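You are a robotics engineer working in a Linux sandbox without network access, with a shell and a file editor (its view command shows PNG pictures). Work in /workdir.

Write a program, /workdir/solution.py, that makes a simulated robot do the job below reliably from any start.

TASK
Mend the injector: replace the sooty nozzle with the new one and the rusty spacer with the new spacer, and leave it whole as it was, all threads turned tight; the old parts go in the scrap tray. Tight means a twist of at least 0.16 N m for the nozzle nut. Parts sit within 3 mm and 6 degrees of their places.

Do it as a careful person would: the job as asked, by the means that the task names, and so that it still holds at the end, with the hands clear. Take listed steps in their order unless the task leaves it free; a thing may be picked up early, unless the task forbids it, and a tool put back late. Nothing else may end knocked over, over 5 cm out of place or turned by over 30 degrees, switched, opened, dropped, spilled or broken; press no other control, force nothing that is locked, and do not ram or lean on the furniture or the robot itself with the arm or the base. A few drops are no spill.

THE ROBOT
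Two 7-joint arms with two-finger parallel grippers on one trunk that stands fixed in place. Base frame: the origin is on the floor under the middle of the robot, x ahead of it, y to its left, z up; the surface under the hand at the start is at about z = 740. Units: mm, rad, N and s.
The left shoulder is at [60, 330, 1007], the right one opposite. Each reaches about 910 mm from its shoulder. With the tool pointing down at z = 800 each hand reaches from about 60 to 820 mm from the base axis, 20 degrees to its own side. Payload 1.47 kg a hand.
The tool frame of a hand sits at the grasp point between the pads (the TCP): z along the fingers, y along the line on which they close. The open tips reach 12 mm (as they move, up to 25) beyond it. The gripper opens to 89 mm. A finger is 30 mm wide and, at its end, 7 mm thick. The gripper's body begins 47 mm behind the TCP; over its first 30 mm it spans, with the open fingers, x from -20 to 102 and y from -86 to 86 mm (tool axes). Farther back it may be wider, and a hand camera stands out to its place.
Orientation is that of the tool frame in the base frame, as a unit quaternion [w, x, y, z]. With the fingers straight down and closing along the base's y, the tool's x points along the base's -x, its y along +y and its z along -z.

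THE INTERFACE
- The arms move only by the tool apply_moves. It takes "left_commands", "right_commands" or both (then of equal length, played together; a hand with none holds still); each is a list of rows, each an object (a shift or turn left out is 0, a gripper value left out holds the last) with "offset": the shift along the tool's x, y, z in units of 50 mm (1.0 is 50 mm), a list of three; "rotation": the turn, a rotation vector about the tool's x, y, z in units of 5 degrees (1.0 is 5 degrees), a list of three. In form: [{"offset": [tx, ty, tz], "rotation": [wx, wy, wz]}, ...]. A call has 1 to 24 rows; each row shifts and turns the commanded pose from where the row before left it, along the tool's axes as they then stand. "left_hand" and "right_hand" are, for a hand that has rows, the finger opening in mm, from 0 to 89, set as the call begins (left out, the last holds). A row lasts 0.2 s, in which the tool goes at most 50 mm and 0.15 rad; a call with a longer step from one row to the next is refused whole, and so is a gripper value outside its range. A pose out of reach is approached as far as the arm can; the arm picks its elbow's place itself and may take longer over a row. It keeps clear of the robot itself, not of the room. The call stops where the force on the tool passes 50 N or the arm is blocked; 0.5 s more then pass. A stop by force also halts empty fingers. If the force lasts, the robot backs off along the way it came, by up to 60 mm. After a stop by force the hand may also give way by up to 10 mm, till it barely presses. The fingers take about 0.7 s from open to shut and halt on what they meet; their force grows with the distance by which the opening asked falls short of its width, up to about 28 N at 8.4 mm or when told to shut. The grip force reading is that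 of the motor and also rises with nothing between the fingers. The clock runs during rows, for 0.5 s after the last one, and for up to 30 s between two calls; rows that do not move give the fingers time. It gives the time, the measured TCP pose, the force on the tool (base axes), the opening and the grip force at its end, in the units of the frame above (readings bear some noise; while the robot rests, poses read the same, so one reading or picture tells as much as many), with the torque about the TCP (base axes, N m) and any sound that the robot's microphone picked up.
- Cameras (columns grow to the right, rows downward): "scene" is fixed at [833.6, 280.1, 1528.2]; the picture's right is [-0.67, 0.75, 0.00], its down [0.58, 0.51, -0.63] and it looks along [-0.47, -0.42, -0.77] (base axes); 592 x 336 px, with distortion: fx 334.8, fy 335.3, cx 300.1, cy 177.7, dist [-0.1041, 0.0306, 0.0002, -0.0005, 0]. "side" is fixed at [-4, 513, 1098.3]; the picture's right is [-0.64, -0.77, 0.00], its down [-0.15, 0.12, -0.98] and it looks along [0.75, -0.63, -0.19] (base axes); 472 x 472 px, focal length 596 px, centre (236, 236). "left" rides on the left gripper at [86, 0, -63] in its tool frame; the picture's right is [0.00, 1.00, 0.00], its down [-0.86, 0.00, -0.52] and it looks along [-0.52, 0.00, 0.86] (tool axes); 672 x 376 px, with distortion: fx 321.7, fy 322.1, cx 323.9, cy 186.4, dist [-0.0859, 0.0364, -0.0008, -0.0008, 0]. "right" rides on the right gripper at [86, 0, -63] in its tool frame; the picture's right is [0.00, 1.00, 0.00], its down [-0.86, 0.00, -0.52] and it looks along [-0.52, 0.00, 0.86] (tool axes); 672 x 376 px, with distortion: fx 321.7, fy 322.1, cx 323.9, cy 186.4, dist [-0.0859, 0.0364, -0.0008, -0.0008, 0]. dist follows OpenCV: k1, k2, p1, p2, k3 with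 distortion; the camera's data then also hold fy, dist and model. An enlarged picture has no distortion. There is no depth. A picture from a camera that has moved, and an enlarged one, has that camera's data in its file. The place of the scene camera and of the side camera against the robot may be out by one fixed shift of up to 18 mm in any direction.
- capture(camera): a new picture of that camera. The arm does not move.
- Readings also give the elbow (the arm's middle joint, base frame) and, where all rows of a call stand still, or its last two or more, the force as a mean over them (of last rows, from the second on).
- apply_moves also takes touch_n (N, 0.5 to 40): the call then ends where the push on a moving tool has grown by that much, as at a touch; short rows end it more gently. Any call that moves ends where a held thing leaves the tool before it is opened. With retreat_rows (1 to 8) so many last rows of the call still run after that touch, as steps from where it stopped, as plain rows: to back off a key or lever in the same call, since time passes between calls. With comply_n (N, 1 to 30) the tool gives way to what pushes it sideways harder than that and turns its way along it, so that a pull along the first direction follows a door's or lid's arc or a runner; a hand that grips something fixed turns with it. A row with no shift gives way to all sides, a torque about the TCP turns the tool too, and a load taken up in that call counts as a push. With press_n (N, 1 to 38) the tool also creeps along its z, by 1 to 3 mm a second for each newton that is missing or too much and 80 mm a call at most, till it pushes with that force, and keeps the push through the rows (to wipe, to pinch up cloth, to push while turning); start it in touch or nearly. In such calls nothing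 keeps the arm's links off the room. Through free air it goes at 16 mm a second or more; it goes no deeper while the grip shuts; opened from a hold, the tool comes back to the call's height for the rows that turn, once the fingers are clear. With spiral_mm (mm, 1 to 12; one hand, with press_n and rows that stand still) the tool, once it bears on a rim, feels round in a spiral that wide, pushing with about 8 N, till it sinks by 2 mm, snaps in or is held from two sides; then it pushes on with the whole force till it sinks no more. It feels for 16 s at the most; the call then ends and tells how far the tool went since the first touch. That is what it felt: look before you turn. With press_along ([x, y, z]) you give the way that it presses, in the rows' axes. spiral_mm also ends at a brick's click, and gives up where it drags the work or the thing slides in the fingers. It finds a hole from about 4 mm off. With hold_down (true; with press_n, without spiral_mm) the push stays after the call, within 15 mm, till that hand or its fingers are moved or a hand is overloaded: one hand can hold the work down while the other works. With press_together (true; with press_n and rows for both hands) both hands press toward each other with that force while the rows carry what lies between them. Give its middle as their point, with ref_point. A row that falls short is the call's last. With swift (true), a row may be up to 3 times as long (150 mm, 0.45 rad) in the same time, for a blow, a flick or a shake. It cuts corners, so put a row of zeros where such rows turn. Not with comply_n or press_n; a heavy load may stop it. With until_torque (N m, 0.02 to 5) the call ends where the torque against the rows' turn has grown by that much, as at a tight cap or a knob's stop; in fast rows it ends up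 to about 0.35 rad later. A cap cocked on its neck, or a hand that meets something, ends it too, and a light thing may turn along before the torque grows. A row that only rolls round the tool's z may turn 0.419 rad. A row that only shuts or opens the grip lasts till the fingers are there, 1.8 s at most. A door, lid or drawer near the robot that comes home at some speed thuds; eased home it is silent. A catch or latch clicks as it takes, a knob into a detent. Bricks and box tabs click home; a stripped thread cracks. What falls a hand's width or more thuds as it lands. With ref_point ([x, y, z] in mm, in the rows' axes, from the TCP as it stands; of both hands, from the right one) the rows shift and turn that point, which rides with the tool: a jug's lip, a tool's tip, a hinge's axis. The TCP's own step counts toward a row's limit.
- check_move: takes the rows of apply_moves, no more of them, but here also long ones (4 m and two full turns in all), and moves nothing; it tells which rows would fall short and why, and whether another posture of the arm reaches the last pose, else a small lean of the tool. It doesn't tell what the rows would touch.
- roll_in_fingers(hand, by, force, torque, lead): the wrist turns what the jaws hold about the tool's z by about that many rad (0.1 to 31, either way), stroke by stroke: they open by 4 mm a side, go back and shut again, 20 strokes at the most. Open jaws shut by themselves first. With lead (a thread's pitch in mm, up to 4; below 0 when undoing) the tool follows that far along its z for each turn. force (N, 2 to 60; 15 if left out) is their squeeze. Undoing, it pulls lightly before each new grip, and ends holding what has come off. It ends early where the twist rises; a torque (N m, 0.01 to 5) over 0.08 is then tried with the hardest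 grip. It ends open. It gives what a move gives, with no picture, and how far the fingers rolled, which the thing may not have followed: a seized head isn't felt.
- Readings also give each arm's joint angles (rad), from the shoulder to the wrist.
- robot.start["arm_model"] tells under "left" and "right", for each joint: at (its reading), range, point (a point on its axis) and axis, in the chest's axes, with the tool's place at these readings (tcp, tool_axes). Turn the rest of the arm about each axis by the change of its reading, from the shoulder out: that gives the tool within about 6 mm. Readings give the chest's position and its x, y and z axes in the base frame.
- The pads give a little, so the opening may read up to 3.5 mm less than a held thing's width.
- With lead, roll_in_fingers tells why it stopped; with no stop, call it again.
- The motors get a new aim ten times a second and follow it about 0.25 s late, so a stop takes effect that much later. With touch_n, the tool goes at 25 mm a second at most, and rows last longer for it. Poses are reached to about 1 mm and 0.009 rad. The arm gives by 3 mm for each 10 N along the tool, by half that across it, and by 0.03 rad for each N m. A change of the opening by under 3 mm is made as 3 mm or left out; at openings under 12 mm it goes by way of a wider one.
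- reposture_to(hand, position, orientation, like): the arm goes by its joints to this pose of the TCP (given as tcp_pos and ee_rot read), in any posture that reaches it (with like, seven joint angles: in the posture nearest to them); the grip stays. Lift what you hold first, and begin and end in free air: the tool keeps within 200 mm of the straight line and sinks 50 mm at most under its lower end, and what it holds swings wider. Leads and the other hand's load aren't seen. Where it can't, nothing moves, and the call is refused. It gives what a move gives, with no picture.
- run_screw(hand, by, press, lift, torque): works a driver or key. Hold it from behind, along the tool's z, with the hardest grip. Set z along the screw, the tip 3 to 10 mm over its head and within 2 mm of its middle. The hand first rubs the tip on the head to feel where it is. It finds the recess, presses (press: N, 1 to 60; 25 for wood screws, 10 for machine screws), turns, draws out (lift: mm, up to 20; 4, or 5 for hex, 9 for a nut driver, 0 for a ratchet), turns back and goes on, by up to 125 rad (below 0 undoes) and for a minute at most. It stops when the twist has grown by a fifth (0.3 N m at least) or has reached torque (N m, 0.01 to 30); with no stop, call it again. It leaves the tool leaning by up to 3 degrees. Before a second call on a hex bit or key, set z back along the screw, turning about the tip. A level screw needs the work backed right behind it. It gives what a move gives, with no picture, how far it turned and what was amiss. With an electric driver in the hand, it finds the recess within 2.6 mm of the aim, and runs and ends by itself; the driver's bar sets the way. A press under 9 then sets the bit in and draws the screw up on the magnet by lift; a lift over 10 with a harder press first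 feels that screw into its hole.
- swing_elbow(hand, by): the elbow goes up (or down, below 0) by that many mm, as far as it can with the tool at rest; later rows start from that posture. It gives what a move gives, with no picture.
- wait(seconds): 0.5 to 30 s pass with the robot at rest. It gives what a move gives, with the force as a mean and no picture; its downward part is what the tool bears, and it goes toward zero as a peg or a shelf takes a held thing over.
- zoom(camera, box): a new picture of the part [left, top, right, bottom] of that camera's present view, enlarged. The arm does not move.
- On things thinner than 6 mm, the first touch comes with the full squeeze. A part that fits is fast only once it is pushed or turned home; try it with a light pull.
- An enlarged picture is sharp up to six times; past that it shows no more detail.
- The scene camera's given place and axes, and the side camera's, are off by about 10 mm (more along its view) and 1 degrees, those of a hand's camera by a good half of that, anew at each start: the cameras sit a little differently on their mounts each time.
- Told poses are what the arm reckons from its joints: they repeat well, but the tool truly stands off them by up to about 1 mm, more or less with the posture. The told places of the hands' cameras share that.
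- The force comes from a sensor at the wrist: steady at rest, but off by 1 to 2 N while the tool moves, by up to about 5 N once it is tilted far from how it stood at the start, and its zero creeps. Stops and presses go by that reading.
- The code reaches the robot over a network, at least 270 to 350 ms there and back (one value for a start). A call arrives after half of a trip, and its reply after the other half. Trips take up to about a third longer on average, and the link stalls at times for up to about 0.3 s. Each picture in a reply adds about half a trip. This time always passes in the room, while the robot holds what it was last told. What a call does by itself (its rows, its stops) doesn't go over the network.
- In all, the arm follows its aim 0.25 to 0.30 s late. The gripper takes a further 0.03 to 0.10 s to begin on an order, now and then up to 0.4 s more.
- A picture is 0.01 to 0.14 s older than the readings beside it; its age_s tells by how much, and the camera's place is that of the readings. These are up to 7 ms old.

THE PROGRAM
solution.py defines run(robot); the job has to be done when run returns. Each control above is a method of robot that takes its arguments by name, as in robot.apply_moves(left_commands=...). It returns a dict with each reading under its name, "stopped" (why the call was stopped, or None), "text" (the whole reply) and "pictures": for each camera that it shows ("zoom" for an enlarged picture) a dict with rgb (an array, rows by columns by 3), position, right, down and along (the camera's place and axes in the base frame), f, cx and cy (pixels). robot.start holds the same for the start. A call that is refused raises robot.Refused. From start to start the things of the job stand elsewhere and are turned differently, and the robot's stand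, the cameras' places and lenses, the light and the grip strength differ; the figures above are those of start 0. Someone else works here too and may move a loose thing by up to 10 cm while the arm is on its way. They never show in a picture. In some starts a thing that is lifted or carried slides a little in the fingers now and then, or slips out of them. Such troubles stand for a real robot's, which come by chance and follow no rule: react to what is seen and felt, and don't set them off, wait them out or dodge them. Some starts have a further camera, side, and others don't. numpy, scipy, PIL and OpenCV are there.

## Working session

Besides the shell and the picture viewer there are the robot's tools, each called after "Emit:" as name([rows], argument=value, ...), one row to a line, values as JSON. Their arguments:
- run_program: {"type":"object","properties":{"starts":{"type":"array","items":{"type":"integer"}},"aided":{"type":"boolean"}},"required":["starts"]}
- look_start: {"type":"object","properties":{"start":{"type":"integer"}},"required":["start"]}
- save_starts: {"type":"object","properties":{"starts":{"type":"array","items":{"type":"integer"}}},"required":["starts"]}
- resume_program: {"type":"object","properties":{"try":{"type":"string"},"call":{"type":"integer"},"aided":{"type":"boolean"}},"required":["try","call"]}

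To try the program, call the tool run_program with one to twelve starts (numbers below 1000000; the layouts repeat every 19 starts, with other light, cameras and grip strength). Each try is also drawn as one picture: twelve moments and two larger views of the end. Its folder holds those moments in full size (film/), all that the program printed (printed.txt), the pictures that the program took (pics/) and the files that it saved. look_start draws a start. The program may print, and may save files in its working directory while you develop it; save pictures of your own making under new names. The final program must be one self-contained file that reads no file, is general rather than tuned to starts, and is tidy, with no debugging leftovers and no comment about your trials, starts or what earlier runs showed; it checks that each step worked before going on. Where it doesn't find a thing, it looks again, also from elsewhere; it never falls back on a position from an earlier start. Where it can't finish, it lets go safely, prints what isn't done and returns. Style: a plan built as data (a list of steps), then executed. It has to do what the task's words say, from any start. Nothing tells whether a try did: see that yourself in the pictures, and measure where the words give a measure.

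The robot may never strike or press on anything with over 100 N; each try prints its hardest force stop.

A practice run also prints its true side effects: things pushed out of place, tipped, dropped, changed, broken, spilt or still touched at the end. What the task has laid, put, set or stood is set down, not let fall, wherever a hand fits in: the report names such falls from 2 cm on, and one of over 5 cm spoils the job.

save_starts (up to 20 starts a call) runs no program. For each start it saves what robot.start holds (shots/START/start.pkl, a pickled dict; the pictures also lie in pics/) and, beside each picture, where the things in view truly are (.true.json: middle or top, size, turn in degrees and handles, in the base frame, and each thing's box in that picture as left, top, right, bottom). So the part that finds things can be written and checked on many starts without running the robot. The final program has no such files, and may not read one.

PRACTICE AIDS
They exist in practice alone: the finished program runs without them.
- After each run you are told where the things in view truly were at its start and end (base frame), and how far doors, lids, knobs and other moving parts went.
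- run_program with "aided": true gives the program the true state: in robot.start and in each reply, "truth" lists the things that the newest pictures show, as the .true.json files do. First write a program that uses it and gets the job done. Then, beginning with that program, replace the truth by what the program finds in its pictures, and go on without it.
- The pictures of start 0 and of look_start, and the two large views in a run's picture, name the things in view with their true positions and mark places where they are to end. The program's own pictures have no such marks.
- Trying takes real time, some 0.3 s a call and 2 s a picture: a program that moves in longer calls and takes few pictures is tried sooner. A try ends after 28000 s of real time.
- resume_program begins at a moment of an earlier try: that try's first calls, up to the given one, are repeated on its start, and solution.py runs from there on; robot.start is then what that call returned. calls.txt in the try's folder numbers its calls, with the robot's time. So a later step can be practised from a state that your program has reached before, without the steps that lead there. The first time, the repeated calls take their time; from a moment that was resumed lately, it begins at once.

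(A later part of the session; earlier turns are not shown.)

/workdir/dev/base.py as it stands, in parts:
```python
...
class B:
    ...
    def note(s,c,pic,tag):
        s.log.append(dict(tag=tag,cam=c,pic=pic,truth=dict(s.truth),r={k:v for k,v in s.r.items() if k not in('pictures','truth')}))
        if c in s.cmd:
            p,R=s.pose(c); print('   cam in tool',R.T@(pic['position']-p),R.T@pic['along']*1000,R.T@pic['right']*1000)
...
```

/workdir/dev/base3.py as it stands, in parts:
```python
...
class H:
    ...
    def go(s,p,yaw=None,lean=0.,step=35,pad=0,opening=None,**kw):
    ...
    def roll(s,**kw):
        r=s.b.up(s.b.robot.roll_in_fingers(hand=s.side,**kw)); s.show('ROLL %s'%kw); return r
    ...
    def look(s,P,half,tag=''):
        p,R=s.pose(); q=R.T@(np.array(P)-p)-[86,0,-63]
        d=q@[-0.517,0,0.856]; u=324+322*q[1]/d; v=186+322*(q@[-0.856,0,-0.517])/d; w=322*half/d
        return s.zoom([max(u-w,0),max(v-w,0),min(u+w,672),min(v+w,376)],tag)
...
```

View /workdir/view/a.png

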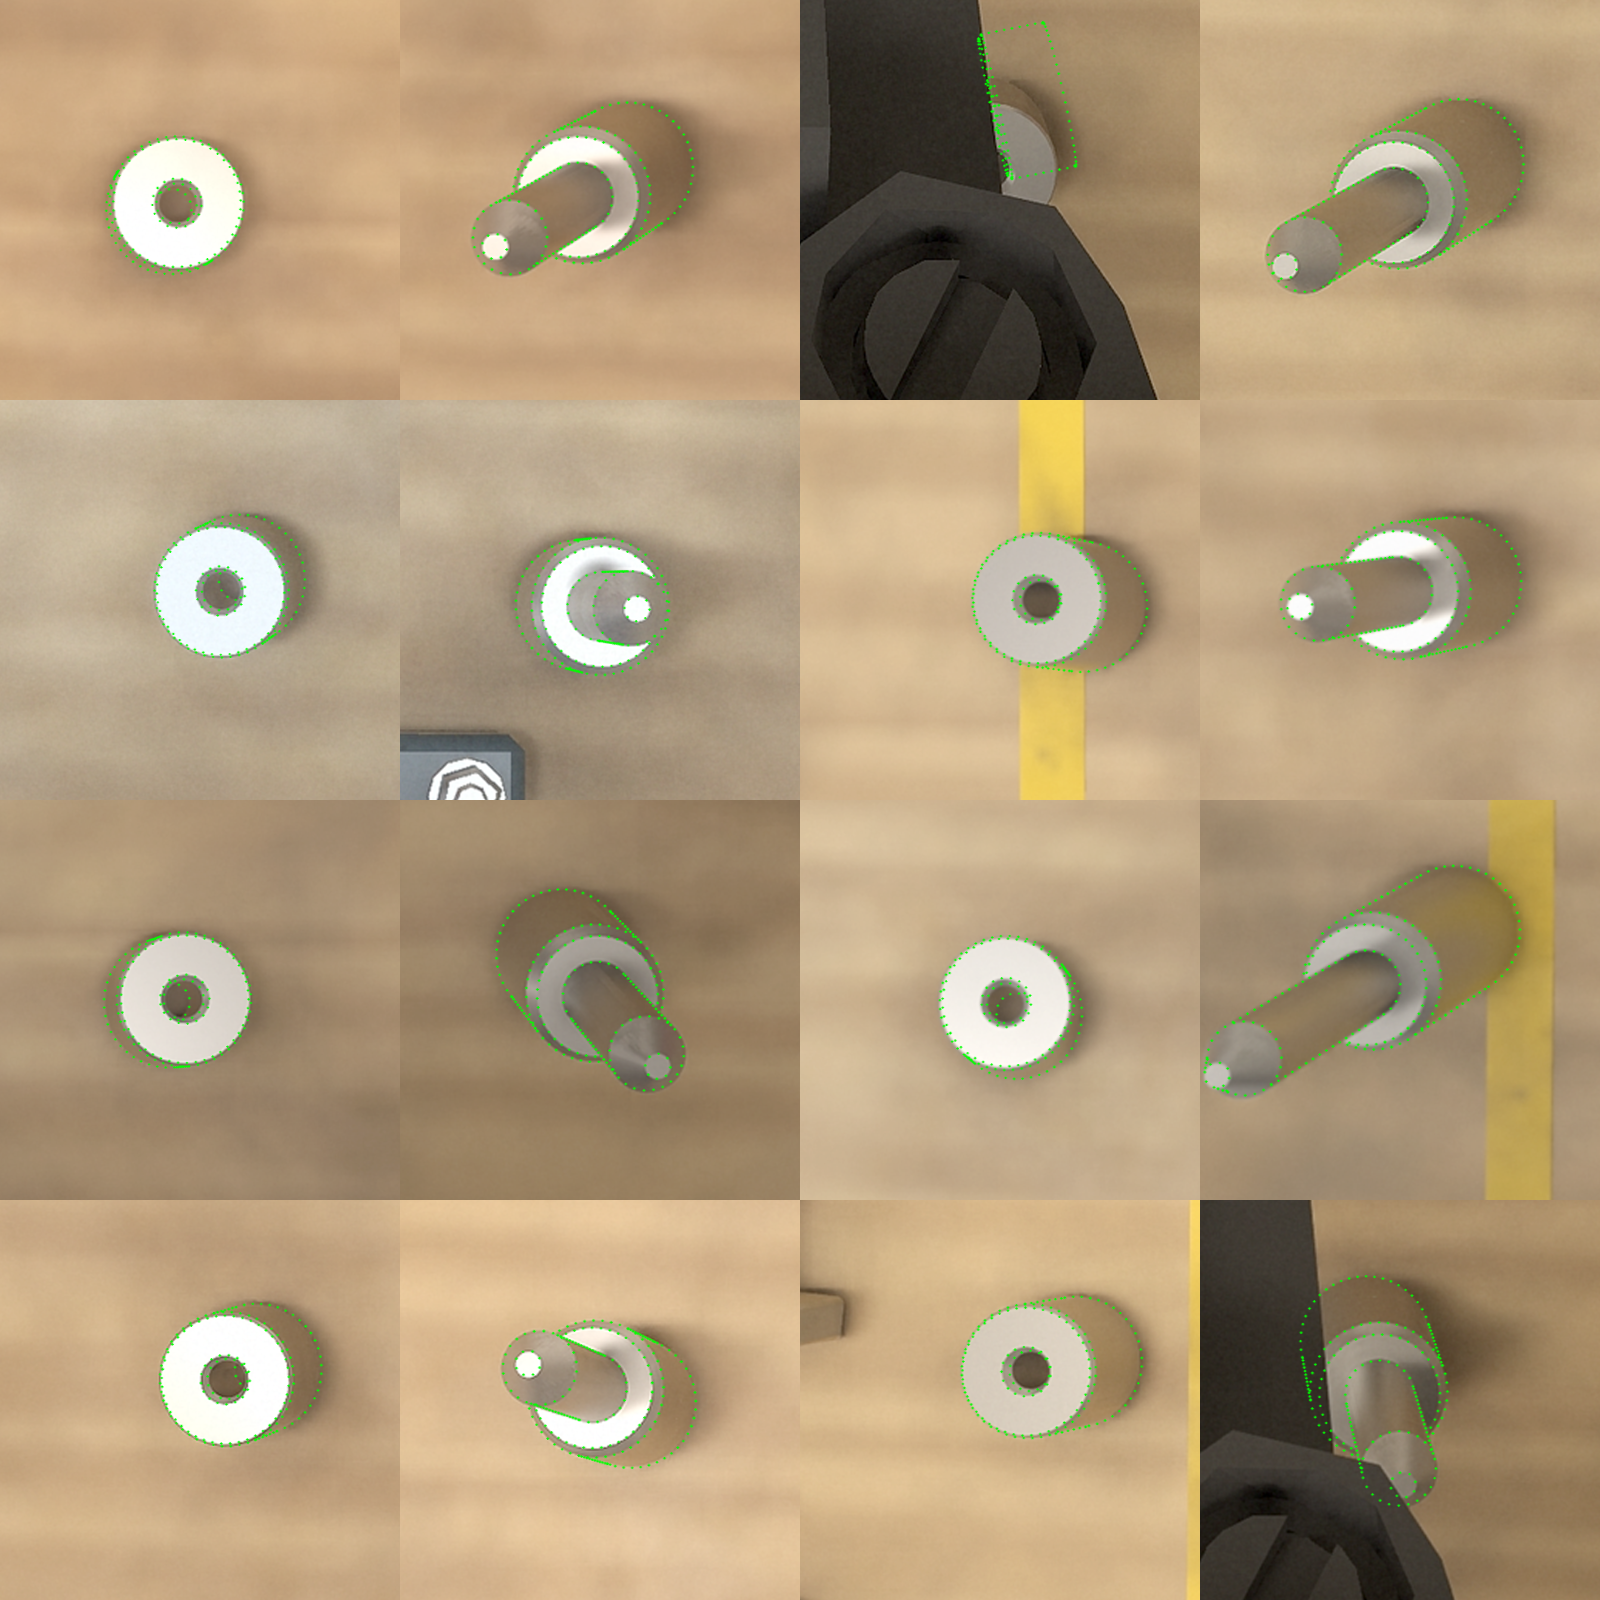

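Create /workdir/dev/core.py:
```python
"""Mend the injector: fit the new spacer and nozzle, scrap the old ones, tighten the nut.

Things are found with the hand cameras, by colour and then by fitting the outline of each
turned part to the edges in an enlarged picture. PLAN lists the steps. Each step checks its
own result and raises Trouble where that fails; it is then tried again from a fresh look.
Lengths are in mm, angles in rad, places in the base frame.
"""
from collections import namedtuple
from functools import cached_property

import cv2
import numpy as np
from scipy.optimize import least_squares
from scipy.spatial.transform import Rotation
from devtools import note, shot, Logged  #dev

X, Y, Z = np.eye(3)

TABLE = 740             # rough level of the table, set right by touch
PIN_TOP = 115           # heights over the table, from here on
TRAVEL = 220
OVERHEAD = 290          # over everything that stands on the table
TRAY_FLOOR, TRAY_RIM = 4, 30
TRAY_SIZE = np.array([150, 120])
PITCH = 1.5
THREAD_DEPTH = 6        # how far the nut goes down its thread
TORQUE = 0.25           # N m
FINGERTIP = 25.5        # how far the nearly shut fingers reach beyond the TCP
FINGER_GAP = 14         # how much wider than a part the fingers open
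CAMERA_PITCH = 0.543    # the lean at which a hand's camera looks straight down
LEAN_RANGE = (-0.52, 0.96)
GOOD_FIT = 0.45
TRIES = 6

Pose = namedtuple('Pose', 'foot axis')
Fit = namedtuple('Fit', 'score foot axis')
Tray = namedtuple('Tray', 'middle axes')


class Trouble(Exception):
    """A step did not work out."""


def rot(vector):
    return Rotation.from_rotvec(vector).as_matrix()


def unit(vectors):
    return vectors / np.linalg.norm(vectors, axis=-1, keepdims=True)


def wrap(angle):
    return (angle + np.pi) % (2 * np.pi) - np.pi


def heading(angle):
    return np.array([np.cos(angle), np.sin(angle), 0])


def level(point, z):
    return np.array([point[0], point[1], z], float)


def apart(one, other):
    """The distance seen from above."""
    return np.linalg.norm(one[..., :2] - other[..., :2], axis=-1)


def tilt(axis):
    return np.arccos(np.clip(axis[2], -1, 1))


def disc(size):
    return cv2.getStructuringElement(cv2.MORPH_ELLIPSE, (int(size) | 1,) * 2)


# ------------------------------------------------------------------------------ the parts

class Shape:
    """A turned shape, given by the corners (radius, height) of its half section."""
    CELL = 0.1

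    def __init__(self, corners, hold=0, ends=(1,)):
        self.corners = np.array(corners, float)
        self.radius, self.height = self.corners.max(0)
        self.hold = hold        # the height at which it is gripped
        self.ends = ends        # the ways up that it can stand and that can be told apart
        solid = np.zeros((int(self.height / self.CELL) + 4, int(self.radius / self.CELL) + 4), np.uint8)
        cv2.fillPoly(solid, [np.round(self.corners / self.CELL + [0, 1]).astype(np.int32)], 1)
        self.solid = cv2.erode(solid, np.ones((5, 5))) > 0

    def middle(self, pose):
        return pose.foot + pose.axis * self.height / 2

    def lowest(self, pose):
        radii, heights = self.corners.T
        return pose.foot[2] + (heights * pose.axis[2] - radii * np.hypot(*pose.axis[:2])).min()

    def resting(self, point):
        """The poses in which it can rest on a level surface at this point."""
        standing = [Pose(point + Z * self.height * (end < 0), Z * end) for end in self.ends]
        lying = [Pose(point + Z * self.radius - heading(angle) * self.height / 2, heading(angle))
                 for angle in np.arange(24) * np.pi / 12]
        return standing + lying

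    def edges(self, pose, eye):
        """Points and directions of the rims and outlines that can be seen from eye."""
        side = unit(np.cross(pose.axis, eye - pose.foot) + 1e-6 * np.cross(pose.axis, [1, 2, 3]))
        frame = np.array([np.cross(side, pose.axis), side, pose.axis])
        eye = frame @ (eye - pose.foot)
        points, ways = [], []
        for r, h in self.corners[self.corners[:, 0] > 0]:
            turn = np.linspace(0, 2 * np.pi, int(4 * r), endpoint=False)
            points.append(np.c_[r * np.cos(turn), r * np.sin(turn), h + 0 * turn])
            ways.append(np.c_[-np.sin(turn), np.cos(turn), 0 * turn])
        for (r0, h0), (r1, h1) in zip(self.corners, self.corners[1:]):
            if h1 - h0 < 3:
                continue
            cos = (r0 + (r1 - r0) / (h1 - h0) * (eye[2] - h0)) / max(eye[0], 1e-6)
            for sin in np.array([-1, 1]) * np.sqrt(1 - cos ** 2) if abs(cos) < 1 else ():
                ends = np.array([[r0 * cos, r0 * sin, h0], [r1 * cos, r1 * sin, h1]])
                points.append(np.linspace(*ends, int((h1 - h0) / 1.5) + 2)[1:-1])
                ways.append(np.tile(unit(ends[1] - ends[0]), (len(points[-1]), 1)))
        points, ways = np.vstack(points), np.vstack(ways)
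        rays = points[:, None] + unit(eye - points)[:, None] * np.geomspace(0.5, 90, 50)[:, None]
        rows = np.clip(rays[..., 2] / self.CELL + 1.5, 0, self.solid.shape[0] - 1)
        columns = np.minimum(np.hypot(rays[..., 0], rays[..., 1]) / self.CELL + 0.5, self.solid.shape[1] - 1)
        seen = ~self.solid[rows.astype(int), columns.astype(int)].any(1)
        return pose.foot + points[seen] @ frame, ways[seen] @ frame


SPACER = Shape([(3.6, 0.8), (4.4, 0), (12, 0), (12, 11.4), (11.4, 12), (4.4, 12), (3.6, 11.2)], hold=6)
NOZZLE = Shape([(0, 12), (3.6, 12), (3.6, 0), (12, 0), (12, 20.5), (10.5, 22), (6, 22), (6, 48.5),
                (2, 54), (0, 54)], hold=11)
NUT = Shape([(13, 46), (13, 0), (17.2, 0), (17.3, 50.3), (16.8, 51), (7.9, 51), (7, 50), (7, 46)],
            hold=26, ends=(1, -1))
# The nut with a nozzle standing out of it, as on the whole injector.
CROWN = Shape([(0, 0), (17.4, 0), (17.4, 50.3), (16.9, 51), (7.8, 51), (6.1, 51), (6.1, 72.4),
               (2, 77.8), (0, 77.8)])


class Part:
    def __init__(self, name, shape, colour, seat, beneath=None):
        self.name, self.shape, self.colour = name, shape, colour
        self.seat = seat            # the height of its foot over the table when it is in its place
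        self.beneath = beneath      # the part that has to be in place first
        self.pose = None            # where it was last seen or felt

    @property
    def handle(self):
        return self.pose.foot + self.pose.axis * self.shape.hold

    @property
    def width(self):
        return 2 * self.shape.radius


# ------------------------------------------------------------------------------ seeing

class View:
    """An enlarged picture, with its camera's place corrected by the mount's error."""

    def __init__(self, picture, mount, wood):
        self.picture, self.wood = picture, wood
        self.f, self.centre = picture['f'], np.array([picture['cx'], picture['cy']])
        self.size = np.array(picture['rgb'].shape[1::-1])
        self.remount(mount)
        self.slope_maps = {}

    def remount(self, mount):
        axes = np.array([self.picture[key] for key in ('right', 'down', 'along')])
        self.eye = self.picture['position'] + mount[:3] @ axes
        self.axes = rot(mount[3:]) @ axes

    def project(self, points):
        seen = (points - self.eye) @ self.axes.T
        return seen[..., :2] / np.maximum(seen[..., 2:], 1) * self.f + self.centre

    def shows(self, pixels, border=2):
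        return ((pixels >= border) & (pixels < self.size - border)).all(-1)

    def scale(self, point):
        """Pixels to the millimetre at this point."""
        return self.f / max(self.axes[2] @ (point - self.eye), 1)

    def meet(self, pixels, point, normal=Z):
        """Where the rays of these pixels meet the plane through point."""
        rays = ((pixels - self.centre) / self.f) @ self.axes[:2] + self.axes[2]
        return self.eye + rays * ((point - self.eye) @ normal / (rays @ normal))[..., None]

    @cached_property
    def tones(self):
        """Lightness, redness and yellowness, on a scale of logarithms."""
        red, green, blue = np.log(self.picture['rgb'].astype(np.float32) + 10).transpose(2, 0, 1)
        return np.dstack([(red + 2 * green + blue) / 4, red - green, green - blue])

    @cached_property
    def colours(self):
        """Masks of the materials, told by how they differ from the table's wood."""
        light, red, yellow = (cv2.GaussianBlur(self.tones, (0, 0), 1.2) - self.wood).transpose(2, 0, 1)
        steel = (yellow < -0.13) & (red < 0.1)
        return {
            'wood': (red + yellow + 0.15 * light > -0.15) & (red < 0.18) & (yellow < 0.2) & (light > -0.9),
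            'paint': (yellow >= 0.2) & (light > -0.3) & (red < 0.08),
            'brass': (yellow > 0.22) & (red < 0.45),
            'steel': steel & (light > -1),
            'paper': steel & (light > 0),
            'plate': steel & (red < -0.13),
            'tray': (red > 0.27) & (yellow < 0.05),
            'dark': light < -0.85,
        }

    def slopes(self, blur):
        """The tensor of the picture's gradients, in units of its noise."""
        blur = max(1.0, round(blur * 4) / 4)
        if blur not in self.slope_maps:
            tones = cv2.GaussianBlur(self.tones * np.float32([1, 2, 2]), (0, 0), blur)
            du, dv = cv2.Sobel(tones, -1, 1, 0), cv2.Sobel(tones, -1, 0, 1)
            slopes = np.dstack([(du * du).sum(2), (du * dv).sum(2), (dv * dv).sum(2)])
            self.slope_maps[blur] = slopes / (np.median(slopes[..., 0] + slopes[..., 2]) + 1e-6)
        return self.slope_maps[blur]

    def outline(self, shape, pose):
        """The shape's edge points, with their pixels, normals and weights in this picture."""
        points, ways = shape.edges(pose, self.eye)
        pixels = self.project(points)
        along = self.project(points + 0.1 * ways) - pixels + 1e-9
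        lengths = np.linalg.norm(along, axis=1)
        return points, pixels, unit(along)[:, ::-1] * [1, -1], lengths / lengths.mean()

    def silhouette(self, shape, pose):
        """The mask of the pixels that the shape covers."""
        mask = np.zeros(self.size[::-1], np.uint8)
        across = unit(np.cross(pose.axis, [1, 2, 3]))
        ring = rot(np.outer(np.arange(24) * np.pi / 12, pose.axis)) @ across
        rims = [self.project(pose.foot + h * pose.axis + r * ring) for r, h in shape.corners]
        for pair in zip(rims, rims[1:]):
            cv2.fillConvexPoly(mask, cv2.convexHull(np.vstack(pair).astype(np.int32)), 1)
        return mask > 0

    def patches(self, mask, z, smallest, largest):
        """The middles, at the level z, of the patches of about that size that lie on the bench."""
        mask = cv2.morphologyEx(mask.astype(np.uint8), cv2.MORPH_CLOSE, disc(7))
        bench = self.colours['wood'] | self.colours['paint'] | self.colours['tray']
        count, labels, stats, _ = cv2.connectedComponentsWithStats(mask)
        found = []
        for label, (left, top, width, height, area) in list(enumerate(stats))[1:]:
            point = self.meet(np.array([left + width / 2, top + height / 2]), z * Z)
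            scale = self.scale(point)
            if np.sqrt(area) / scale > smallest and max(width, height) / scale < largest:
                patch = (labels == label).astype(np.uint8)
                if bench[cv2.dilate(patch, disc(13)) > cv2.dilate(patch, disc(7))].mean() > 0.35:
                    found.append(point)
        return found


def power_across(slopes, normals):
    u, v = normals[..., 0], normals[..., 1]
    return np.maximum(slopes[..., 0] * u * u + 2 * slopes[..., 1] * u * v + slopes[..., 2] * v * v, 0)


def slide(view, shape, guesses, reach, normal=Z):
    """Slide each guessed pose over the picture, in the plane of that normal; the best come first."""
    scale = view.scale(shape.middle(guesses[0]))
    shrink = min(1.0, 1.5 / scale)
    span = int(reach * scale * shrink) + 1
    slopes = view.slopes(0.3 * scale)
    maps = []
    for angle in np.arange(12) * np.pi / 12:
        clear = (power_across(slopes, heading(angle)) / (slopes[..., 0] + slopes[..., 2] + 6)) ** 4
        clear = cv2.resize(clear.astype(np.float32), None, fx=shrink, fy=shrink, interpolation=cv2.INTER_AREA)
        maps.append(np.pad(clear - 0.7 * cv2.GaussianBlur(clear, (0, 0), 4), 2 * span))
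    fits = []
    for guess in guesses:
        _, pixels, normals, weights = view.outline(shape, guess)
        bins = np.round(np.arctan2(normals[:, 1], normals[:, 0]) * 12 / np.pi).astype(int) % 12
        corners = np.round((pixels + 0.5) * shrink - 0.5).astype(int) + span
        total = np.zeros((2 * span + 1,) * 2)
        for (u, v), index, weight in zip(corners, bins, weights):
            patch = maps[index][v:v + len(total), u:u + len(total)]
            if min(u, v) >= 0 and patch.shape == total.shape:
                total += weight * patch
        shift = (np.array(np.unravel_index(total.argmax(), total.shape))[::-1] - span) / shrink
        middle = shape.middle(guess)
        moved = view.meet(view.project(middle) + shift, middle, normal) - middle
        fits.append(Fit(total.max() / len(pixels), guess.foot + moved, guess.axis))
    return sorted(fits, key=lambda fit: -fit.score)


def nearest_edges(slopes, pixels, normals, reach):
    """How far along its normal each point's edge lies, and how clear that edge is."""
    steps = np.linspace(-reach, reach, 21)
    line = (pixels[:, None] + steps[:, None] * normals[:, None]).astype(np.float32)
    found = cv2.remap(slopes, line, None, cv2.INTER_LINEAR)
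    power = power_across(found, normals[:, None])
    clear = (power / (found[..., 0] + found[..., 2] + 3)) ** 2
    peak = (power[:, 1:-1] >= power[:, :-2]) & (power[:, 1:-1] > power[:, 2:])
    merit = peak * clear[:, 1:-1] * np.exp(-2 * (steps[1:-1] / reach) ** 2)
    index, best = np.arange(len(merit)), merit.argmax(1)
    before, at, after = (np.sqrt(power[index, best + k]) for k in range(3))
    between = np.clip(0.5 * (after - before) / (np.abs(2 * at - before - after) + 1e-6), -0.5, 0.5)
    return steps[best + 1] + between * reach / 10, merit[index, best]


def refine(view, shape, pose, shifts, turns=(), reaches=(2, 1.2, 0.8, 0.6, 0.6)):
    """Shift and turn the shape, in the given ways only, till its edges lie on the picture's."""
    scale = view.scale(shape.middle(pose))
    slopes = view.slopes(0.2 * scale)
    for reach in np.maximum(np.array(reaches) * scale, 2.5):
        points, pixels, normals, weights = view.outline(shape, pose)
        offsets, merit = nearest_edges(slopes, pixels, normals, reach)
        middle = shape.middle(pose)
        moves = list(shifts) + [np.cross(turn, points - middle) / 20 for turn in turns]
        effect = np.array([((view.project(points + move / 10) - pixels) * normals).sum(1) * 10 for move in moves])
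        step = np.zeros(len(moves))
        for _ in range(4):
            trust = effect * weights * merit / (1 + (3 * (offsets - step @ effect) / reach) ** 2)
            step = np.linalg.solve(trust @ effect.T + np.eye(len(moves)), trust @ offsets)
        axis = rot(step[len(shifts):] @ np.reshape(turns, (-1, 3)) / 20) @ pose.axis
        pose = Pose(middle + step[:len(shifts)] @ np.array(shifts) - axis * shape.height / 2, axis)
    return Fit((weights * merit).mean(), *pose)


def best(fits):
    return max(fits, key=lambda fit: fit.score)


def fit_resting(view, shape, point, reach):
    """The best pose of a shape that stands or lies near this point of the bench."""
    fits = slide(view, shape, shape.resting(point), reach)[:3]
    flat = best(refine(view, shape, fit, [X, Y], [Z]) for fit in fits)
    free = best(refine(view, shape, fit, [X, Y, Z], [X, Y, Z], (3, 2, 2, 1.2, 0.8, 0.6, 0.6)) for fit in fits)
    propped = free.score > flat.score + 0.05 and -2 < shape.lowest(free) - point[2] < 32
    return free if propped else flat


def colour_of(view, shape, pose):
    """Whether the shape at this pose looks like brass, like bright steel or dark."""
    inside = view.silhouette(shape, pose)
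    around = cv2.dilate(inside.astype(np.uint8), disc(12 * view.scale(pose.foot))) > inside
    if not inside.any() or not around.any():
        return None
    light = view.tones[..., 0]
    dimness = np.percentile(light[around], 75) - np.percentile(light[inside], 80)
    note('      colour', 'brass %.2f steel %.2f dark %.2f dim %.2f' % (view.colours['brass'][inside].mean(), view.colours['steel'][inside].mean(), view.colours['dark'][inside].mean(), dimness), np.median(view.tones[inside], 0) - view.wood, level=2)  #dev
    if view.colours['brass'][inside].mean() > 0.3:
        return 'brass'
    return 'dark' if view.colours['dark'][inside].mean() > 0.7 and dimness > 0.45 else 'steel'


def fit_tray(view, table):
    """The tray, if the picture shows the whole of it, and the middle of what it shows."""
    mask = cv2.morphologyEx(view.colours['tray'].astype(np.uint8), cv2.MORPH_OPEN, disc(3))
    contours = cv2.findContours(mask, cv2.RETR_EXTERNAL, cv2.CHAIN_APPROX_SIMPLE)[0]
    if not contours:
        return None, None
    hull = cv2.convexHull(max(contours, key=cv2.contourArea))[:, 0].astype(float)
    low, high = (np.float32(view.meet(hull, (table + z) * Z)[:, :2]) for z in (2, TRAY_RIM))
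    area, footprint = cv2.intersectConvexConvex(low, high)
    if area < 3000:
        return None, None
    middle, size, angle = cv2.minAreaRect(footprint)
    middle = level(middle, table + TRAY_FLOOR)
    note('    tray', middle, size, angle, level=2)  #dev
    if np.abs(sorted(size, reverse=True) - TRAY_SIZE).max() > 10:
        return None, middle
    angle = np.radians(angle + 90 * (size[0] < size[1]))
    return Tray(middle, np.array([heading(angle), heading(angle + np.pi / 2)])), middle


class Chart:
    """The table from above: where it is bare, and what stands on it, as columns (x, y, top)."""
    CELL = 4

    def __init__(self, views, origin):
        steps = np.mgrid[-280:420:self.CELL, -520:640:self.CELL, 0:1]
        self.cells = origin + steps[..., 0].transpose(1, 2, 0)
        self.origin = origin
        seen, bare, paper = np.zeros((3,) + self.cells.shape[:2], bool)
        for view in views:
            pixels = view.project(self.cells)
            shown = view.shows(pixels)
            u, v = pixels[shown].astype(int).T
            seen |= shown
            bare[shown] |= (view.colours['wood'] | view.colours['paint'])[v, u]
            paper[shown] |= view.colours['paper'][v, u]
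        bare = cv2.morphologyEx(bare.astype(np.uint8), cv2.MORPH_OPEN, disc(3))
        top = self.hulls(bare, 10000)
        tall = self.hulls(cv2.morphologyEx(np.uint8(paper > bare), cv2.MORPH_OPEN, disc(5)), 200)
        if top.any():
            tall |= self.cells[..., 1] < self.cells[top][:, 1].min() - 40
        self.tall = self.columns(tall > cv2.erode(np.uint8(tall), disc(3)), OVERHEAD - 20)
        self.low = self.columns((cv2.erode(np.uint8(top), disc(5)) > bare) & seen & ~tall, 25)
        self.elbow_room = cv2.distanceTransform(bare, cv2.DIST_L2, 5) * self.CELL
        shot('chart', np.dstack([bare * 120, tall * 255, ((cv2.erode(np.uint8(top), disc(5)) > bare) & seen) * 255]).astype(np.uint8)[::-1, ::-1])  #dev

    @staticmethod
    def hulls(mask, least_area):
        filled = np.zeros_like(mask)
        for contour in cv2.findContours(mask, cv2.RETR_EXTERNAL, cv2.CHAIN_APPROX_SIMPLE)[0]:
            if cv2.contourArea(contour) > least_area:
                cv2.fillConvexPoly(filled, cv2.convexHull(contour), 1)
        return filled > 0

    def columns(self, mask, height):
        return self.cells[mask] + height * Z

    def forget(self, point, radius):
        self.low = self.low[apart(self.low, point) > radius]

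    def bare_spots(self, margin):
        spots, room = self.cells[::6, ::6], self.elbow_room[::6, ::6]
        return spots[(room > margin) & (apart(spots, self.origin) < 240)]


# ------------------------------------------------------------------------------ moving

class Arm:
    """One arm with its gripper and camera.

    The tool's attitude is given by a twist (0: the camera faces away from the arm's shoulder)
    and a lean about the line on which the fingers close (above 0: the camera rises).
    """
    TWIST_RANGE = 2.65

    def __init__(self, robot, side):
        self.robot, self.side = robot, side
        self.model = {key: np.array(value) for key, value in robot.start['arm_model'][side].items()}
        self.chest = np.array(robot.start['chest position'])
        self.shoulder = self.chest + self.model['point'][0]
        self.sign = 1 if side == 'right' else -1
        self.read(robot.start)
        self.aim, self.lean = (self.position, self.rotation), 0
        self.lens = robot.start['pictures'][side]
        self.lens_place = (self.lens['position'] - self.position) @ self.rotation
        self.lens_axes = np.array([self.lens[key] for key in ('right', 'down', 'along')]) @ self.rotation
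        self.mount, self.wood = np.zeros(6), None
        self.origin = TABLE * Z     # where the injector's axis meets the table, as this arm reckons
        self.load, self.load_pose = None, None

    def read(self, reply):
        self.position = np.array(reply[self.side + '_tcp_pos'], float)
        self.rotation = Rotation.from_quat(np.roll(reply[self.side + '_ee_rot'], -1)).as_matrix()
        self.opening = reply[self.side + '_opening']
        self.joints = np.array(reply[self.side + '_joint angles'])

    def call(self, control, **arguments):
        """Run a control and tell why it stopped, if it did. A lost load is trouble."""
        try:
            reply = getattr(self.robot, control)(**arguments)
        except self.robot.Refused as refusal:
            raise Trouble(f'{control} was refused: {refusal}') from None
        self.read(reply)
        if self.load:
            self.load.pose = self.carried()
            if self.opening < self.load.width - 5 or 'left the tool' in (reply['stopped'] or ''):
                self.aim = self.position, self.rotation
                lost, self.load = self.load, None
                raise Trouble(f'the {lost.name} slipped out of the fingers')
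        return reply['stopped']

    def take(self, part):
        self.load = part
        self.load_pose = Pose((part.pose.foot - self.position) @ self.rotation, part.pose.axis @ self.rotation)

    def carried(self):
        return Pose(self.position + self.rotation @ self.load_pose.foot, self.rotation @ self.load_pose.axis)

    def bearing(self, point):
        return np.arctan2(point[1] - self.shoulder[1], point[0] - self.shoulder[0])

    def attitude(self, point, twist=0, lean=0):
        return rot(Z * (self.bearing(point) - twist)) @ np.diag([1, -1, -1]) @ rot(Y * lean)

    def twist_facing(self, point, direction):
        """The twist that turns the camera's side of the hand to this direction."""
        return wrap(self.bearing(point) - np.arctan2(direction[1], direction[0]))

    def links(self, joints):
        """The joints' points and axes, and the tool's place and attitude."""
        turn, shift, points, axes = np.eye(3), self.chest, [], []
        steps = rot(self.model['axis'] * (joints - self.model['at'])[:, None])
        for point, axis, step in zip(self.model['point'], self.model['axis'], steps):
            points.append(turn @ point + shift)
            axes.append(turn @ axis)
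            turn, shift = turn @ step, shift + turn @ (point - step @ point)
        return np.array(points), np.array(axes), turn @ self.model['tcp'] + shift, turn @ self.model['tool_axes'].T

    def posture(self, point, twist=0, lean=0):
        """Joint angles for this pose, or None. The right elbow is kept in, away from the wall."""
        bearing, rotation = self.bearing(point), self.attitude(point, twist, lean)
        sideways = heading(bearing + np.pi / 2)
        bounds = [(sideways, 40), (Y, 30)] if self.side == 'right' else [(sideways, 0)]
        joints = np.array([self.sign * bearing, 0, 0, 1.9, 0, 1.2, self.sign * twist])
        for _ in range(40):
            points, axes, tcp, reached = self.links(joints)
            lack, way = max(((least - way @ (points[3] - self.shoulder), way) for way, least in bounds),
                            key=lambda pair: pair[0])
            error = np.r_[point - tcp, 300 * Rotation.from_matrix(rotation @ reached.T).as_rotvec(), lack]
            if np.abs(error).max() < 0.2:
                low, high = self.model['range'].T
                return joints if (low + 0.08 < joints).all() and (joints < high - 0.08).all() else None
            effect = np.vstack([np.cross(axes, tcp - points).T, 300 * axes.T,
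                                np.cross(axes, points[3] - points) @ way * (np.arange(7) < 3)])
            step = np.linalg.solve(effect.T @ effect + 25 * np.eye(7), effect.T @ error)
            joints = joints + step * min(1, 0.4 / np.abs(step).max())
        return None

    def swing_to(self, point, twist, lean):
        """Go by the joints to a pose nearby. False if it is out of reach."""
        joints, rotation = self.posture(point, twist, lean), self.attitude(point, twist, lean)
        if joints is None:
            return False
        self.lean = lean
        stopped = self.call('reposture_to', hand=self.side, position=point.tolist(), like=joints.tolist(),
                            orientation=np.roll(Rotation.from_matrix(rotation).as_quat(), 1).tolist())
        self.aim = (self.position, self.rotation) if stopped else (point, rotation)
        if stopped:
            raise Trouble(stopped)
        return True

    def travel(self, point, twist=0, lean=0):
        """Rise clear and go to a pose at travelling height or more. Low down, only lean on the spot."""
        self.rise()
        ceiling = self.origin[2] + OVERHEAD
        if self.lean and self.position[2] < ceiling:
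            self.swing_to(self.position, self.twist_facing(self.position, self.rotation[:, 0]), 0)
        start = np.r_[self.position, self.sign * self.joints[6], self.lean]
        end = np.r_[point, twist, lean * (point[2] >= ceiling)]
        stages = list(np.linspace(start, end, int(np.linalg.norm(point - self.position) / 160) + 2)[1:])
        if end[4] != lean:
            stages.append(np.r_[point, twist, lean])
        if self.posture(point, twist, lean) is None:
            raise Trouble(f'the {self.side} hand cannot reach {point.round()}')
        for stage in stages:
            self.swing_to(stage[:3], *stage[3:])

    def glide(self, shifts, turn=np.zeros(3), **options):
        """Move by these shifts, one to a row, turning evenly. Tells why it stopped, if it did."""
        step = turn @ self.aim[1] / len(shifts)
        for first in range(0, len(shifts), 24):
            (position, rotation), rows = self.aim, []
            for shift in shifts[first:first + 24]:
                rows.append({'offset': (shift @ rotation / 50).tolist(), 'rotation': (np.degrees(step) / 5).tolist()})
                position, rotation = position + shift, rotation @ rot(step)
            stopped = self.call('apply_moves', **{self.side + '_commands': rows}, **options)
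            astray = stopped or options.get('press_n') or np.linalg.norm(position - self.position) > 3
            self.aim = (self.position, self.rotation) if astray else (position, rotation)
            if stopped:
                return stopped
        return None

    def go_level(self, z, step, **options):
        """Go straight up or down to the level z, in rows of about that length."""
        way = z - self.aim[0][2]
        count = int(abs(way) / step) + 1
        return self.glide([Z * way / count] * count, **options)

    def rise(self):
        safe = self.origin[2] + TRAVEL
        if self.position[2] < safe - 20:
            stopped = self.go_level(self.position[2] + 20, 5) or self.go_level(safe, 20)
            if stopped:
                raise Trouble(stopped)

    def feel_down(self, z, slack):
        """Go down gently till something is touched near the level z. False if nothing is."""
        if self.aim[0][2] > z + slack and self.go_level(z + slack, 5, touch_n=4):
            return True
        return bool(self.go_level(z - 6, 1.5, touch_n=3))

    def set_fingers(self, opening):
        self.load = None
        self.glide([np.zeros(3)], **{self.side + '_hand': opening})

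    def zoom(self, box):
        try:
            reply = self.robot.zoom(camera=self.side, box=[float(edge) for edge in box])
        except self.robot.Refused as refusal:
            raise Trouble(f'zoom was refused: {refusal}') from None
        return View(reply['pictures']['zoom'], self.mount, self.wood)

    def look_wide(self):
        view = self.zoom([0, 0, *self.lens['rgb'].shape[1::-1]])
        if self.wood is None:
            self.wood = view.wood = np.median(view.tones[40:230, 100:-100].reshape(-1, 3), 0)
        return view

    def look_at(self, point, radius):
        """An enlarged picture of what lies within that radius of the point."""
        seen = self.lens_axes @ ((point - self.position) @ self.rotation - self.lens_place)
        flat = seen[:2] / seen[2]
        k1, k2 = self.lens['dist'][:2]
        middle = flat * (1 + k1 * (flat @ flat) + k2 * (flat @ flat) ** 2) * self.lens['f']
        middle += [self.lens['cx'], self.lens['cy']]
        size = np.array(self.lens['rgb'].shape[1::-1])
        half = np.minimum(size * max(self.lens['f'] * radius / seen[2], 30) / size[1], size / 2)
        middle = np.clip(middle, half, size - half)
        return self.zoom([*(middle - half), *(middle + half)])

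    def look_down(self, eye):
        """A wide picture from straight above, with the camera at eye; None if that is out of reach."""
        point = eye - np.diag([1, -1, -1]) @ rot(Y * CAMERA_PITCH) @ self.lens_place
        twist = self.twist_facing(point, X)
        if self.posture(point, twist, CAMERA_PITCH) is None:
            return None
        self.travel(point, twist, CAMERA_PITCH)
        return self.look_wide()

    def room(self, columns, point, twist, lean, opening):
        """The least gap between the hand at this pose and these columns; below 0 they would meet."""
        half = opening / 2
        finger = [(x, half + y, z, r) for x, y, z, r in
                  [(-9, 3, 20, 6), (0, 3, 20, 6), (9, 3, 20, 6), (-7, 7, 5, 9), (7, 7, 5, 9),
                   (0, 12, -18, 17), (0, 20, -50, 24)]]
        body = [(0, 22, -80, 38), (0, 0, -125, 46), (-45, 0, -125, 30), (0, 0, -185, 50), (0, 0, -245, 60),
                (-70, 0, -245, 60 * (lean > 0)), (88, 0, -66, 24), (55, 0, -85, 24)]
        balls = np.array(finger + body, float)
        balls = np.vstack([balls, balls * [1, -1, 1, 1]])
        centres = point + balls[:, :3] @ self.attitude(point, twist, lean).T
        columns = columns[apart(columns, point) < 200 + 200 * abs(lean)]
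        over = np.maximum(centres[:, None, 2] - columns[:, 2], 0)
        return (np.hypot(apart(centres[:, None], columns), over) - balls[:, 3:]).min(initial=100)

    def reaches(self, point, twist, lean):
        """Whether the hand can come down on this pose from travelling height."""
        over = level(point, self.origin[2] + TRAVEL)
        poses = {(0, lean), (1, lean), (1, 0)}
        return abs(twist) < self.TWIST_RANGE and all(
            self.posture(over if high else point, twist, angle) is not None for high, angle in poses)


# ------------------------------------------------------------------------------ the job

class Job:
    def __init__(self, robot):
        self.right, self.left = Arm(robot, 'right'), Arm(robot, 'left')
        self.parked = set()
        self.chart, self.tray = None, None
        spacer = Part('new spacer', SPACER, 'steel', 95)
        nozzle = Part('new nozzle', NOZZLE, 'steel', 107, beneath=spacer)
        self.nut = Part('nut', NUT, 'brass', 83 + THREAD_DEPTH, beneath=nozzle)
        old = [Part('rusty spacer', SPACER, 'dark', 95), Part('sooty nozzle', NOZZLE, 'dark', 107)]
        self.parts = {part.name: part for part in [spacer, nozzle, self.nut, *old]}

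    # -------------------------------------------------------------------------- sharing the space

    def park(self, arm):
        if arm in self.parked:
            return
        if arm is self.left:
            twist = np.clip(arm.sign * arm.joints[6], -2.4, 2.4)
            arm.travel(level(arm.shoulder + [240, 30, 0], TABLE + 390), twist)
        else:
            arm.travel(np.array([440, arm.origin[1] - 270, TABLE + 390]))
        self.parked.add(arm)

    def use(self, arm):
        self.park(self.left if arm is self.right else self.right)
        self.parked.discard(arm)
        return arm

    def arm_for(self, point):
        far = apart(point, self.right.shoulder) > 650 and point[1] > 0
        return self.use(self.left if far else self.right)

    def obstacles(self, spared):
        """Columns (x, y, top) for all that stands on the table, but for the spared part."""
        origin = self.right.origin
        circle = np.array([heading(angle) for angle in np.arange(24) * np.pi / 12])
        columns = [self.chart.tall, self.chart.low]
        columns += [origin + radius * circle + top * Z for radius, top in ((48, 78), (18, 162))]
        if self.tray:
            side = np.linspace(-0.5, 0.5, 26)
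            rim = np.vstack([np.c_[side, 0 * side + end][:, ::way] for end in (-0.5, 0.5) for way in (1, -1)])
            for size in (TRAY_SIZE, TRAY_SIZE - 10):
                columns.append(self.tray.middle + rim * size @ self.tray.axes + Z * (TRAY_RIM - TRAY_FLOOR))
        for part in self.parts.values():
            if part is not spared and part.pose:
                for radius, height in part.shape.corners:
                    lift = radius * np.sin(tilt(part.pose.axis))
                    columns.append(part.pose.foot + height * part.pose.axis + radius * circle[::2] + lift * Z)
        return np.vstack(columns)

    # -------------------------------------------------------------------------- finding things

    def find_injector(self):
        arm = self.use(self.right)
        arm.set_fingers(0)
        arm.travel(arm.position)
        for x, y in ((430, -80), (560, -80), (430, 120), (560, -250)):
            view = arm.look_down(np.array([x, y, TABLE + 470]))
            plates = view.patches(view.colours['plate'] | view.colours['brass'], TABLE + 30, 35, 220) if view else []
            for plate in sorted(plates, key=lambda point: abs(point[1] - y)):
                guess = Pose(level(plate, TABLE + 83), Z)
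                close = arm.look_at(CROWN.middle(guess), 75)
                fit = refine(close, CROWN, slide(close, CROWN, [guess], 45)[0], [X, Y, Z])
                shot('injector', close, CROWN, fit)  #dev
                if fit.score > GOOD_FIT and colour_of(close, NUT, fit) == 'brass':
                    self.right.origin = self.left.origin = level(fit.foot, TABLE)
                    return
        raise Trouble('the injector was not found')

    def calibrate(self, side):
        """Find the camera's mount and the injector's axis from all round, and its level by touch."""
        arm = self.use(getattr(self, side))
        arm.set_fingers(60)
        if arm.wood is None:
            arm.look_down(arm.origin + [30, 0, 400])
        views, seen = [], []
        for twist, height in ((-2.5, 285), (-2.5, 210), (-0.85, 210), (0.85, 210), (2.5, 210), (2.5, 285)):
            if arm.posture(arm.origin + height * Z, twist) is None:
                continue
            arm.travel(arm.origin + height * Z, twist)
            guess = Pose(arm.origin + 83 * Z, Z)
            view = arm.look_at(CROWN.middle(guess) + 6 * Z, 52)
            fit = refine(view, CROWN, slide(view, CROWN, [guess], 28)[0], [X, Y, Z], (), (3, 2, 2, 1.2, 0.8, 0.6, 0.6))
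            shot('calib', view, CROWN, fit)  #dev
            if fit.score > GOOD_FIT:
                views.append(view)
                seen.append(view.axes @ (CROWN.middle(fit) - view.eye))
        if len(views) < 4:
            raise Trouble(f'the {side} camera did not see the nut well enough')
        self.solve_mount(arm, views, seen)
        arm.travel(arm.origin + TRAVEL * Z)
        arm.set_fingers(22)
        nut_top = 83 + NUT.height + FINGERTIP
        if not arm.feel_down(arm.origin[2] + nut_top - 4, 16):
            raise Trouble('the top of the nut was not felt')
        table = arm.position[2] - nut_top
        arm.rise()
        if abs(table - arm.origin[2]) > 15:
            raise Trouble('the fingers met something over the nut')
        arm.origin = level(arm.origin, table)
        self.solve_mount(arm, views, seen)
        for part in self.parts.values():
            if part.colour != 'steel':
                part.pose = Pose(arm.origin + Z * (83 if part is self.nut else part.seat), Z)

    @staticmethod
    def solve_mount(arm, views, seen):
        def errors(unknowns):
            middle = level(unknowns[6:], arm.origin[2] + 83 + CROWN.height / 2)
            rows = [unknowns[:3] / 5, unknowns[3:6] / 0.008]
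            for view, was in zip(views, seen):
                view.remount(unknowns[:6])
                now = view.axes @ (middle - view.eye)
                rows += [(was[:2] - now[:2] * was[2] / now[2]) / 0.2, was[2:] - now[2:]]
            return np.concatenate(rows)

        solution = least_squares(errors, np.r_[arm.mount, arm.origin[:2]], loss='soft_l1')
        note('   mount', solution.x[:3], np.degrees(solution.x[3:6]), solution.x[6:], arm.origin[2], 'rms %.2f' % np.sqrt(np.mean(solution.fun[6:] ** 2)))  #dev
        if np.median(np.abs(solution.fun)) > 2:
            raise Trouble(f'the views of the {arm.side} camera do not agree')
        arm.mount, arm.origin = solution.x[:6], level(solution.x[6:], arm.origin[2])

    def identify(self, arm, part, point, reach):
        """Look closely near this point of the bench. If the part is there, note its pose."""
        floor = arm.origin[2] + TRAY_FLOOR * self.in_tray(point)
        view = arm.look_at(level(point, floor + 18), reach + 38)
        rivals = {other.shape for other in self.parts.values() if other.colour == part.colour}
        fits = {shape: fit_resting(view, shape, level(point, floor), reach) for shape in rivals}
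        fit = fits[part.shape]
        shot('%s %s' % (part.name, ['%.2f' % f.score for f in fits.values()]), view, part.shape, fit)  #dev
        mistaken = any(other.score > fit.score and apart(other.foot, fit.foot) < 22 for other in fits.values())
        if fit.score < GOOD_FIT or mistaken or colour_of(view, part.shape, fit) != part.colour:
            return False
        upturned = part.shape is SPACER and fit.axis[2] < -0.1
        part.pose = Pose(fit.foot + fit.axis * SPACER.height, -fit.axis) if upturned else Pose(fit.foot, fit.axis)
        if self.chart:
            self.chart.forget(part.shape.middle(part.pose), part.shape.height / 2 + 12)
        return True

    def survey(self, *names):
        """Look the table over from above: chart it, and find the tray and the named parts."""
        arm = self.use(self.right)
        if not arm.load:
            arm.rise()
            arm.set_fingers(0)
        missing, views, tray = [self.parts[name] for name in names], [], None
        for x, y in ((45, -150), (45, 150), (130, 0), (-30, 0), (20, 300), (110, -260)):
            view = arm.look_down(arm.origin + [x, y, 400])
            if view is None:
                continue
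            views.append(view)
            tray = tray or fit_tray(view, arm.origin[2])[0]
            self.tray = tray or self.tray
            missing = [part for part in missing if not self.pick_out(arm, view, part)]
            if len(views) > 1 and tray and not missing:
                break
        self.chart = Chart(views, arm.origin)
        self.chart.forget(arm.origin, 40)
        if self.tray:
            self.chart.low = self.chart.low[~self.in_tray(self.chart.low, -20)]
        for part in self.parts.values():
            if part.pose:
                self.chart.forget(part.shape.middle(part.pose), part.shape.height / 2 + 12)
        if missing or not self.tray:
            raise Trouble(f"the {missing[0].name if missing else 'scrap tray'} was not found")

    def pick_out(self, arm, view, part):
        mask = view.colours[part.colour].astype(np.uint8)
        if part.colour == 'brass':
            mask = cv2.morphologyEx(mask | view.colours['paper'], cv2.MORPH_OPEN, disc(13))
        points = view.patches(mask, arm.origin[2] + 15, 7, 80)
        points = [point for point in points if 45 < apart(point, arm.origin) < 460]
        last = part.pose.foot if part.pose else arm.origin
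        return any(self.identify(arm, part, point, 22) for point in sorted(points, key=lambda p: apart(p, last)))

    def in_tray(self, points, margin=5):
        if not self.tray:
            return False
        return (np.abs((points - self.tray.middle) @ self.tray.axes.T) < TRAY_SIZE / 2 - margin).all(-1)

    def on_injector(self, part):
        return apart(part.shape.middle(part.pose), self.right.origin) < 14

    def see_on_injector(self, arm, part, twists=(0, 1.8)):
        """Look for the part on the injector, in its place or caught higher up, and note its pose."""
        for twist in twists:
            arm.travel(arm.origin + TRAVEL * Z, twist)
            guess = Pose(arm.origin + (part.seat + 8) * Z, Z)
            view = arm.look_at(part.shape.middle(guess), part.shape.height / 2 + 26)
            rough = [slide(view, part.shape, [guess], 16, arm.rotation[:, 0])[0], Pose(guess.foot - 8 * Z, Z)]
            fit = best(refine(view, part.shape, pose, [X, Y, Z], [X, Y]) for pose in rough)
            shot('on injector: ' + part.name, view, part.shape, fit)  #dev
            possible = fit.foot[2] - arm.origin[2] > part.seat - 2.5 - THREAD_DEPTH * (part is self.nut)
            if fit.score > GOOD_FIT and possible and colour_of(view, part.shape, fit) == part.colour:
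                part.pose = Pose(fit.foot, fit.axis)
                return True
        return False

    def seated(self, arm, part):
        error = part.pose.foot - arm.origin - part.seat * Z
        note('   seat error of', part.name, error, 'tilt %.1f' % np.degrees(tilt(part.pose.axis)))  #dev
        return np.hypot(*error[:2]) < 2.2 and error[2] < 2.2 and tilt(part.pose.axis) < 0.07

    def look_over(self, part):
        """Hover where the part was last and look for it there. Gives the arm that saw it, or None."""
        point = part.shape.middle(part.pose)
        arm = self.arm_for(point)
        arm.rise()
        arm.set_fingers(60)
        if apart(point, arm.origin) < 40 and self.see_on_injector(arm, part):
            return arm
        over = level(point, arm.origin[2] + TRAVEL)
        away = np.clip(arm.twist_facing(over, over - arm.origin), -2.4, 2.4) * (apart(over, arm.origin) < 130)
        if arm.posture(over, away) is None:
            return None
        arm.travel(over, away)
        return arm if self.identify(arm, part, point, 35) else None

    def locate(self, part):
        """Find the part, where it was last or anywhere else. Gives the arm that hovers over it."""
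        arm = self.look_over(part)
        if not arm:
            try:
                self.survey(part.name)
            except Trouble:
                self.look_round_injector(part)
            arm = self.look_over(part)
        if not arm:
            raise Trouble(f'the {part.name} was not found')
        return arm

    def look_round_injector(self, part):
        """Look on the injector and at its foot, which hides a part from above."""
        arm = self.use(self.right)
        arm.set_fingers(60)
        if self.see_on_injector(arm, part):
            return
        for twist in (0, 1.25, 2.5, -1.25, -2.5):
            point = arm.origin + 45 * heading(arm.bearing(arm.origin) - twist)
            arm.travel(point + TRAVEL * Z, twist)
            if self.identify(arm, part, point, 42):
                return
        raise Trouble(f'the {part.name} was not found')

    def look_at_tray(self, arm):
        """Hover over the tray and find it anew. Gives the picture."""
        point = self.tray.middle
        for twist in (0, 0, 1.2, -1.2):
            arm.travel(level(point, arm.origin[2] + TRAVEL + 15) + 20 * heading(arm.bearing(point) - twist), twist)
            view = arm.look_wide()
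            tray, middle = fit_tray(view, arm.origin[2])
            if tray:
                self.tray = tray
                return view
            point = point if middle is None else middle
        self.survey()
        raise Trouble('the scrap tray was not where it had been')

    def look_in_hand(self, arm):
        """Measure how the load really lies in the fingers."""
        part, (across, closing, along) = arm.load, arm.rotation.T
        view = arm.look_at(part.shape.middle(part.pose), part.shape.height / 2 + 24)
        turns = [rot(closing * angle) for angle in np.arange(-8, 9) * 0.1]
        guesses = [Pose(part.handle - turn @ part.pose.axis * part.shape.hold, turn @ part.pose.axis) for turn in turns]
        facing = unit(part.handle - view.eye)
        rough = [part.pose] + slide(view, part.shape, guesses, 12, facing)[:3]
        reaches = (3, 2, 2, 1.2, 0.8, 0.6, 0.6)
        fit = best(refine(view, part.shape, pose, [across, closing, along], [closing], reaches) for pose in rough)
        shot('in hand', view, part.shape, fit)  #dev
        note('   in hand: moved', (fit.foot - part.pose.foot) @ arm.rotation, 'axis', fit.axis @ arm.rotation, 'score %.2f' % fit.score)  #dev
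        if fit.score > GOOD_FIT:
            part.pose = Pose(fit.foot, fit.axis)
            arm.take(part)
        return fit.score > GOOD_FIT

    # -------------------------------------------------------------------------- handling

    @staticmethod
    def grip_point(arm, part, twist, lean):
        """The TCP's place for a grip as deep as the surface under the part allows."""
        along = arm.attitude(part.handle, twist, lean)[:, 2]
        floor = part.shape.lowest(part.pose) + 2 + 13.5 * abs(np.sin(lean))
        depth = np.clip((part.handle[2] - floor) / np.cos(lean), 0, 9.5)
        return part.handle + (depth - FINGERTIP) * along

    def plan_grip(self, arm, part, leans, turning=False):
        """The twist and lean with the most room, and that room. Turning needs the top toward the camera."""
        if self.on_injector(part) and tilt(part.pose.axis) < 0.15:
            return 0, 0, 100
        if np.sin(tilt(part.pose.axis)) < 0.15:
            twists = np.linspace(-2.6, 2.6, 27)
        else:
            twists = [arm.twist_facing(part.handle, way * part.pose.axis) for way in ((1,) if turning else (1, -1))]
        columns, options = self.obstacles(part), []
        for twist in twists:
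            for lean in leans:
                point = self.grip_point(arm, part, twist, lean)
                room = arm.room(columns, point, twist, lean, part.width + FINGER_GAP)
                options.append((min(room, 20) - 0.5 * abs(twist) - 20 * abs(lean - leans[0]), twist, lean, room, point))
        for _, twist, lean, room, point in sorted(options, key=lambda option: -option[0]):
            if arm.reaches(point, twist, lean):
                note('   grip', part.name, point, 'twist %.2f lean %.2f room %.0f' % (twist, lean, room))  #dev
                return twist, lean, room
        return 0, 0, -np.inf

    def pick_up(self, arm, part, twist, lean, look=True):
        """Grip a part that has just been seen, after a last look from close by, and lift it."""
        point = self.grip_point(arm, part, twist, lean)
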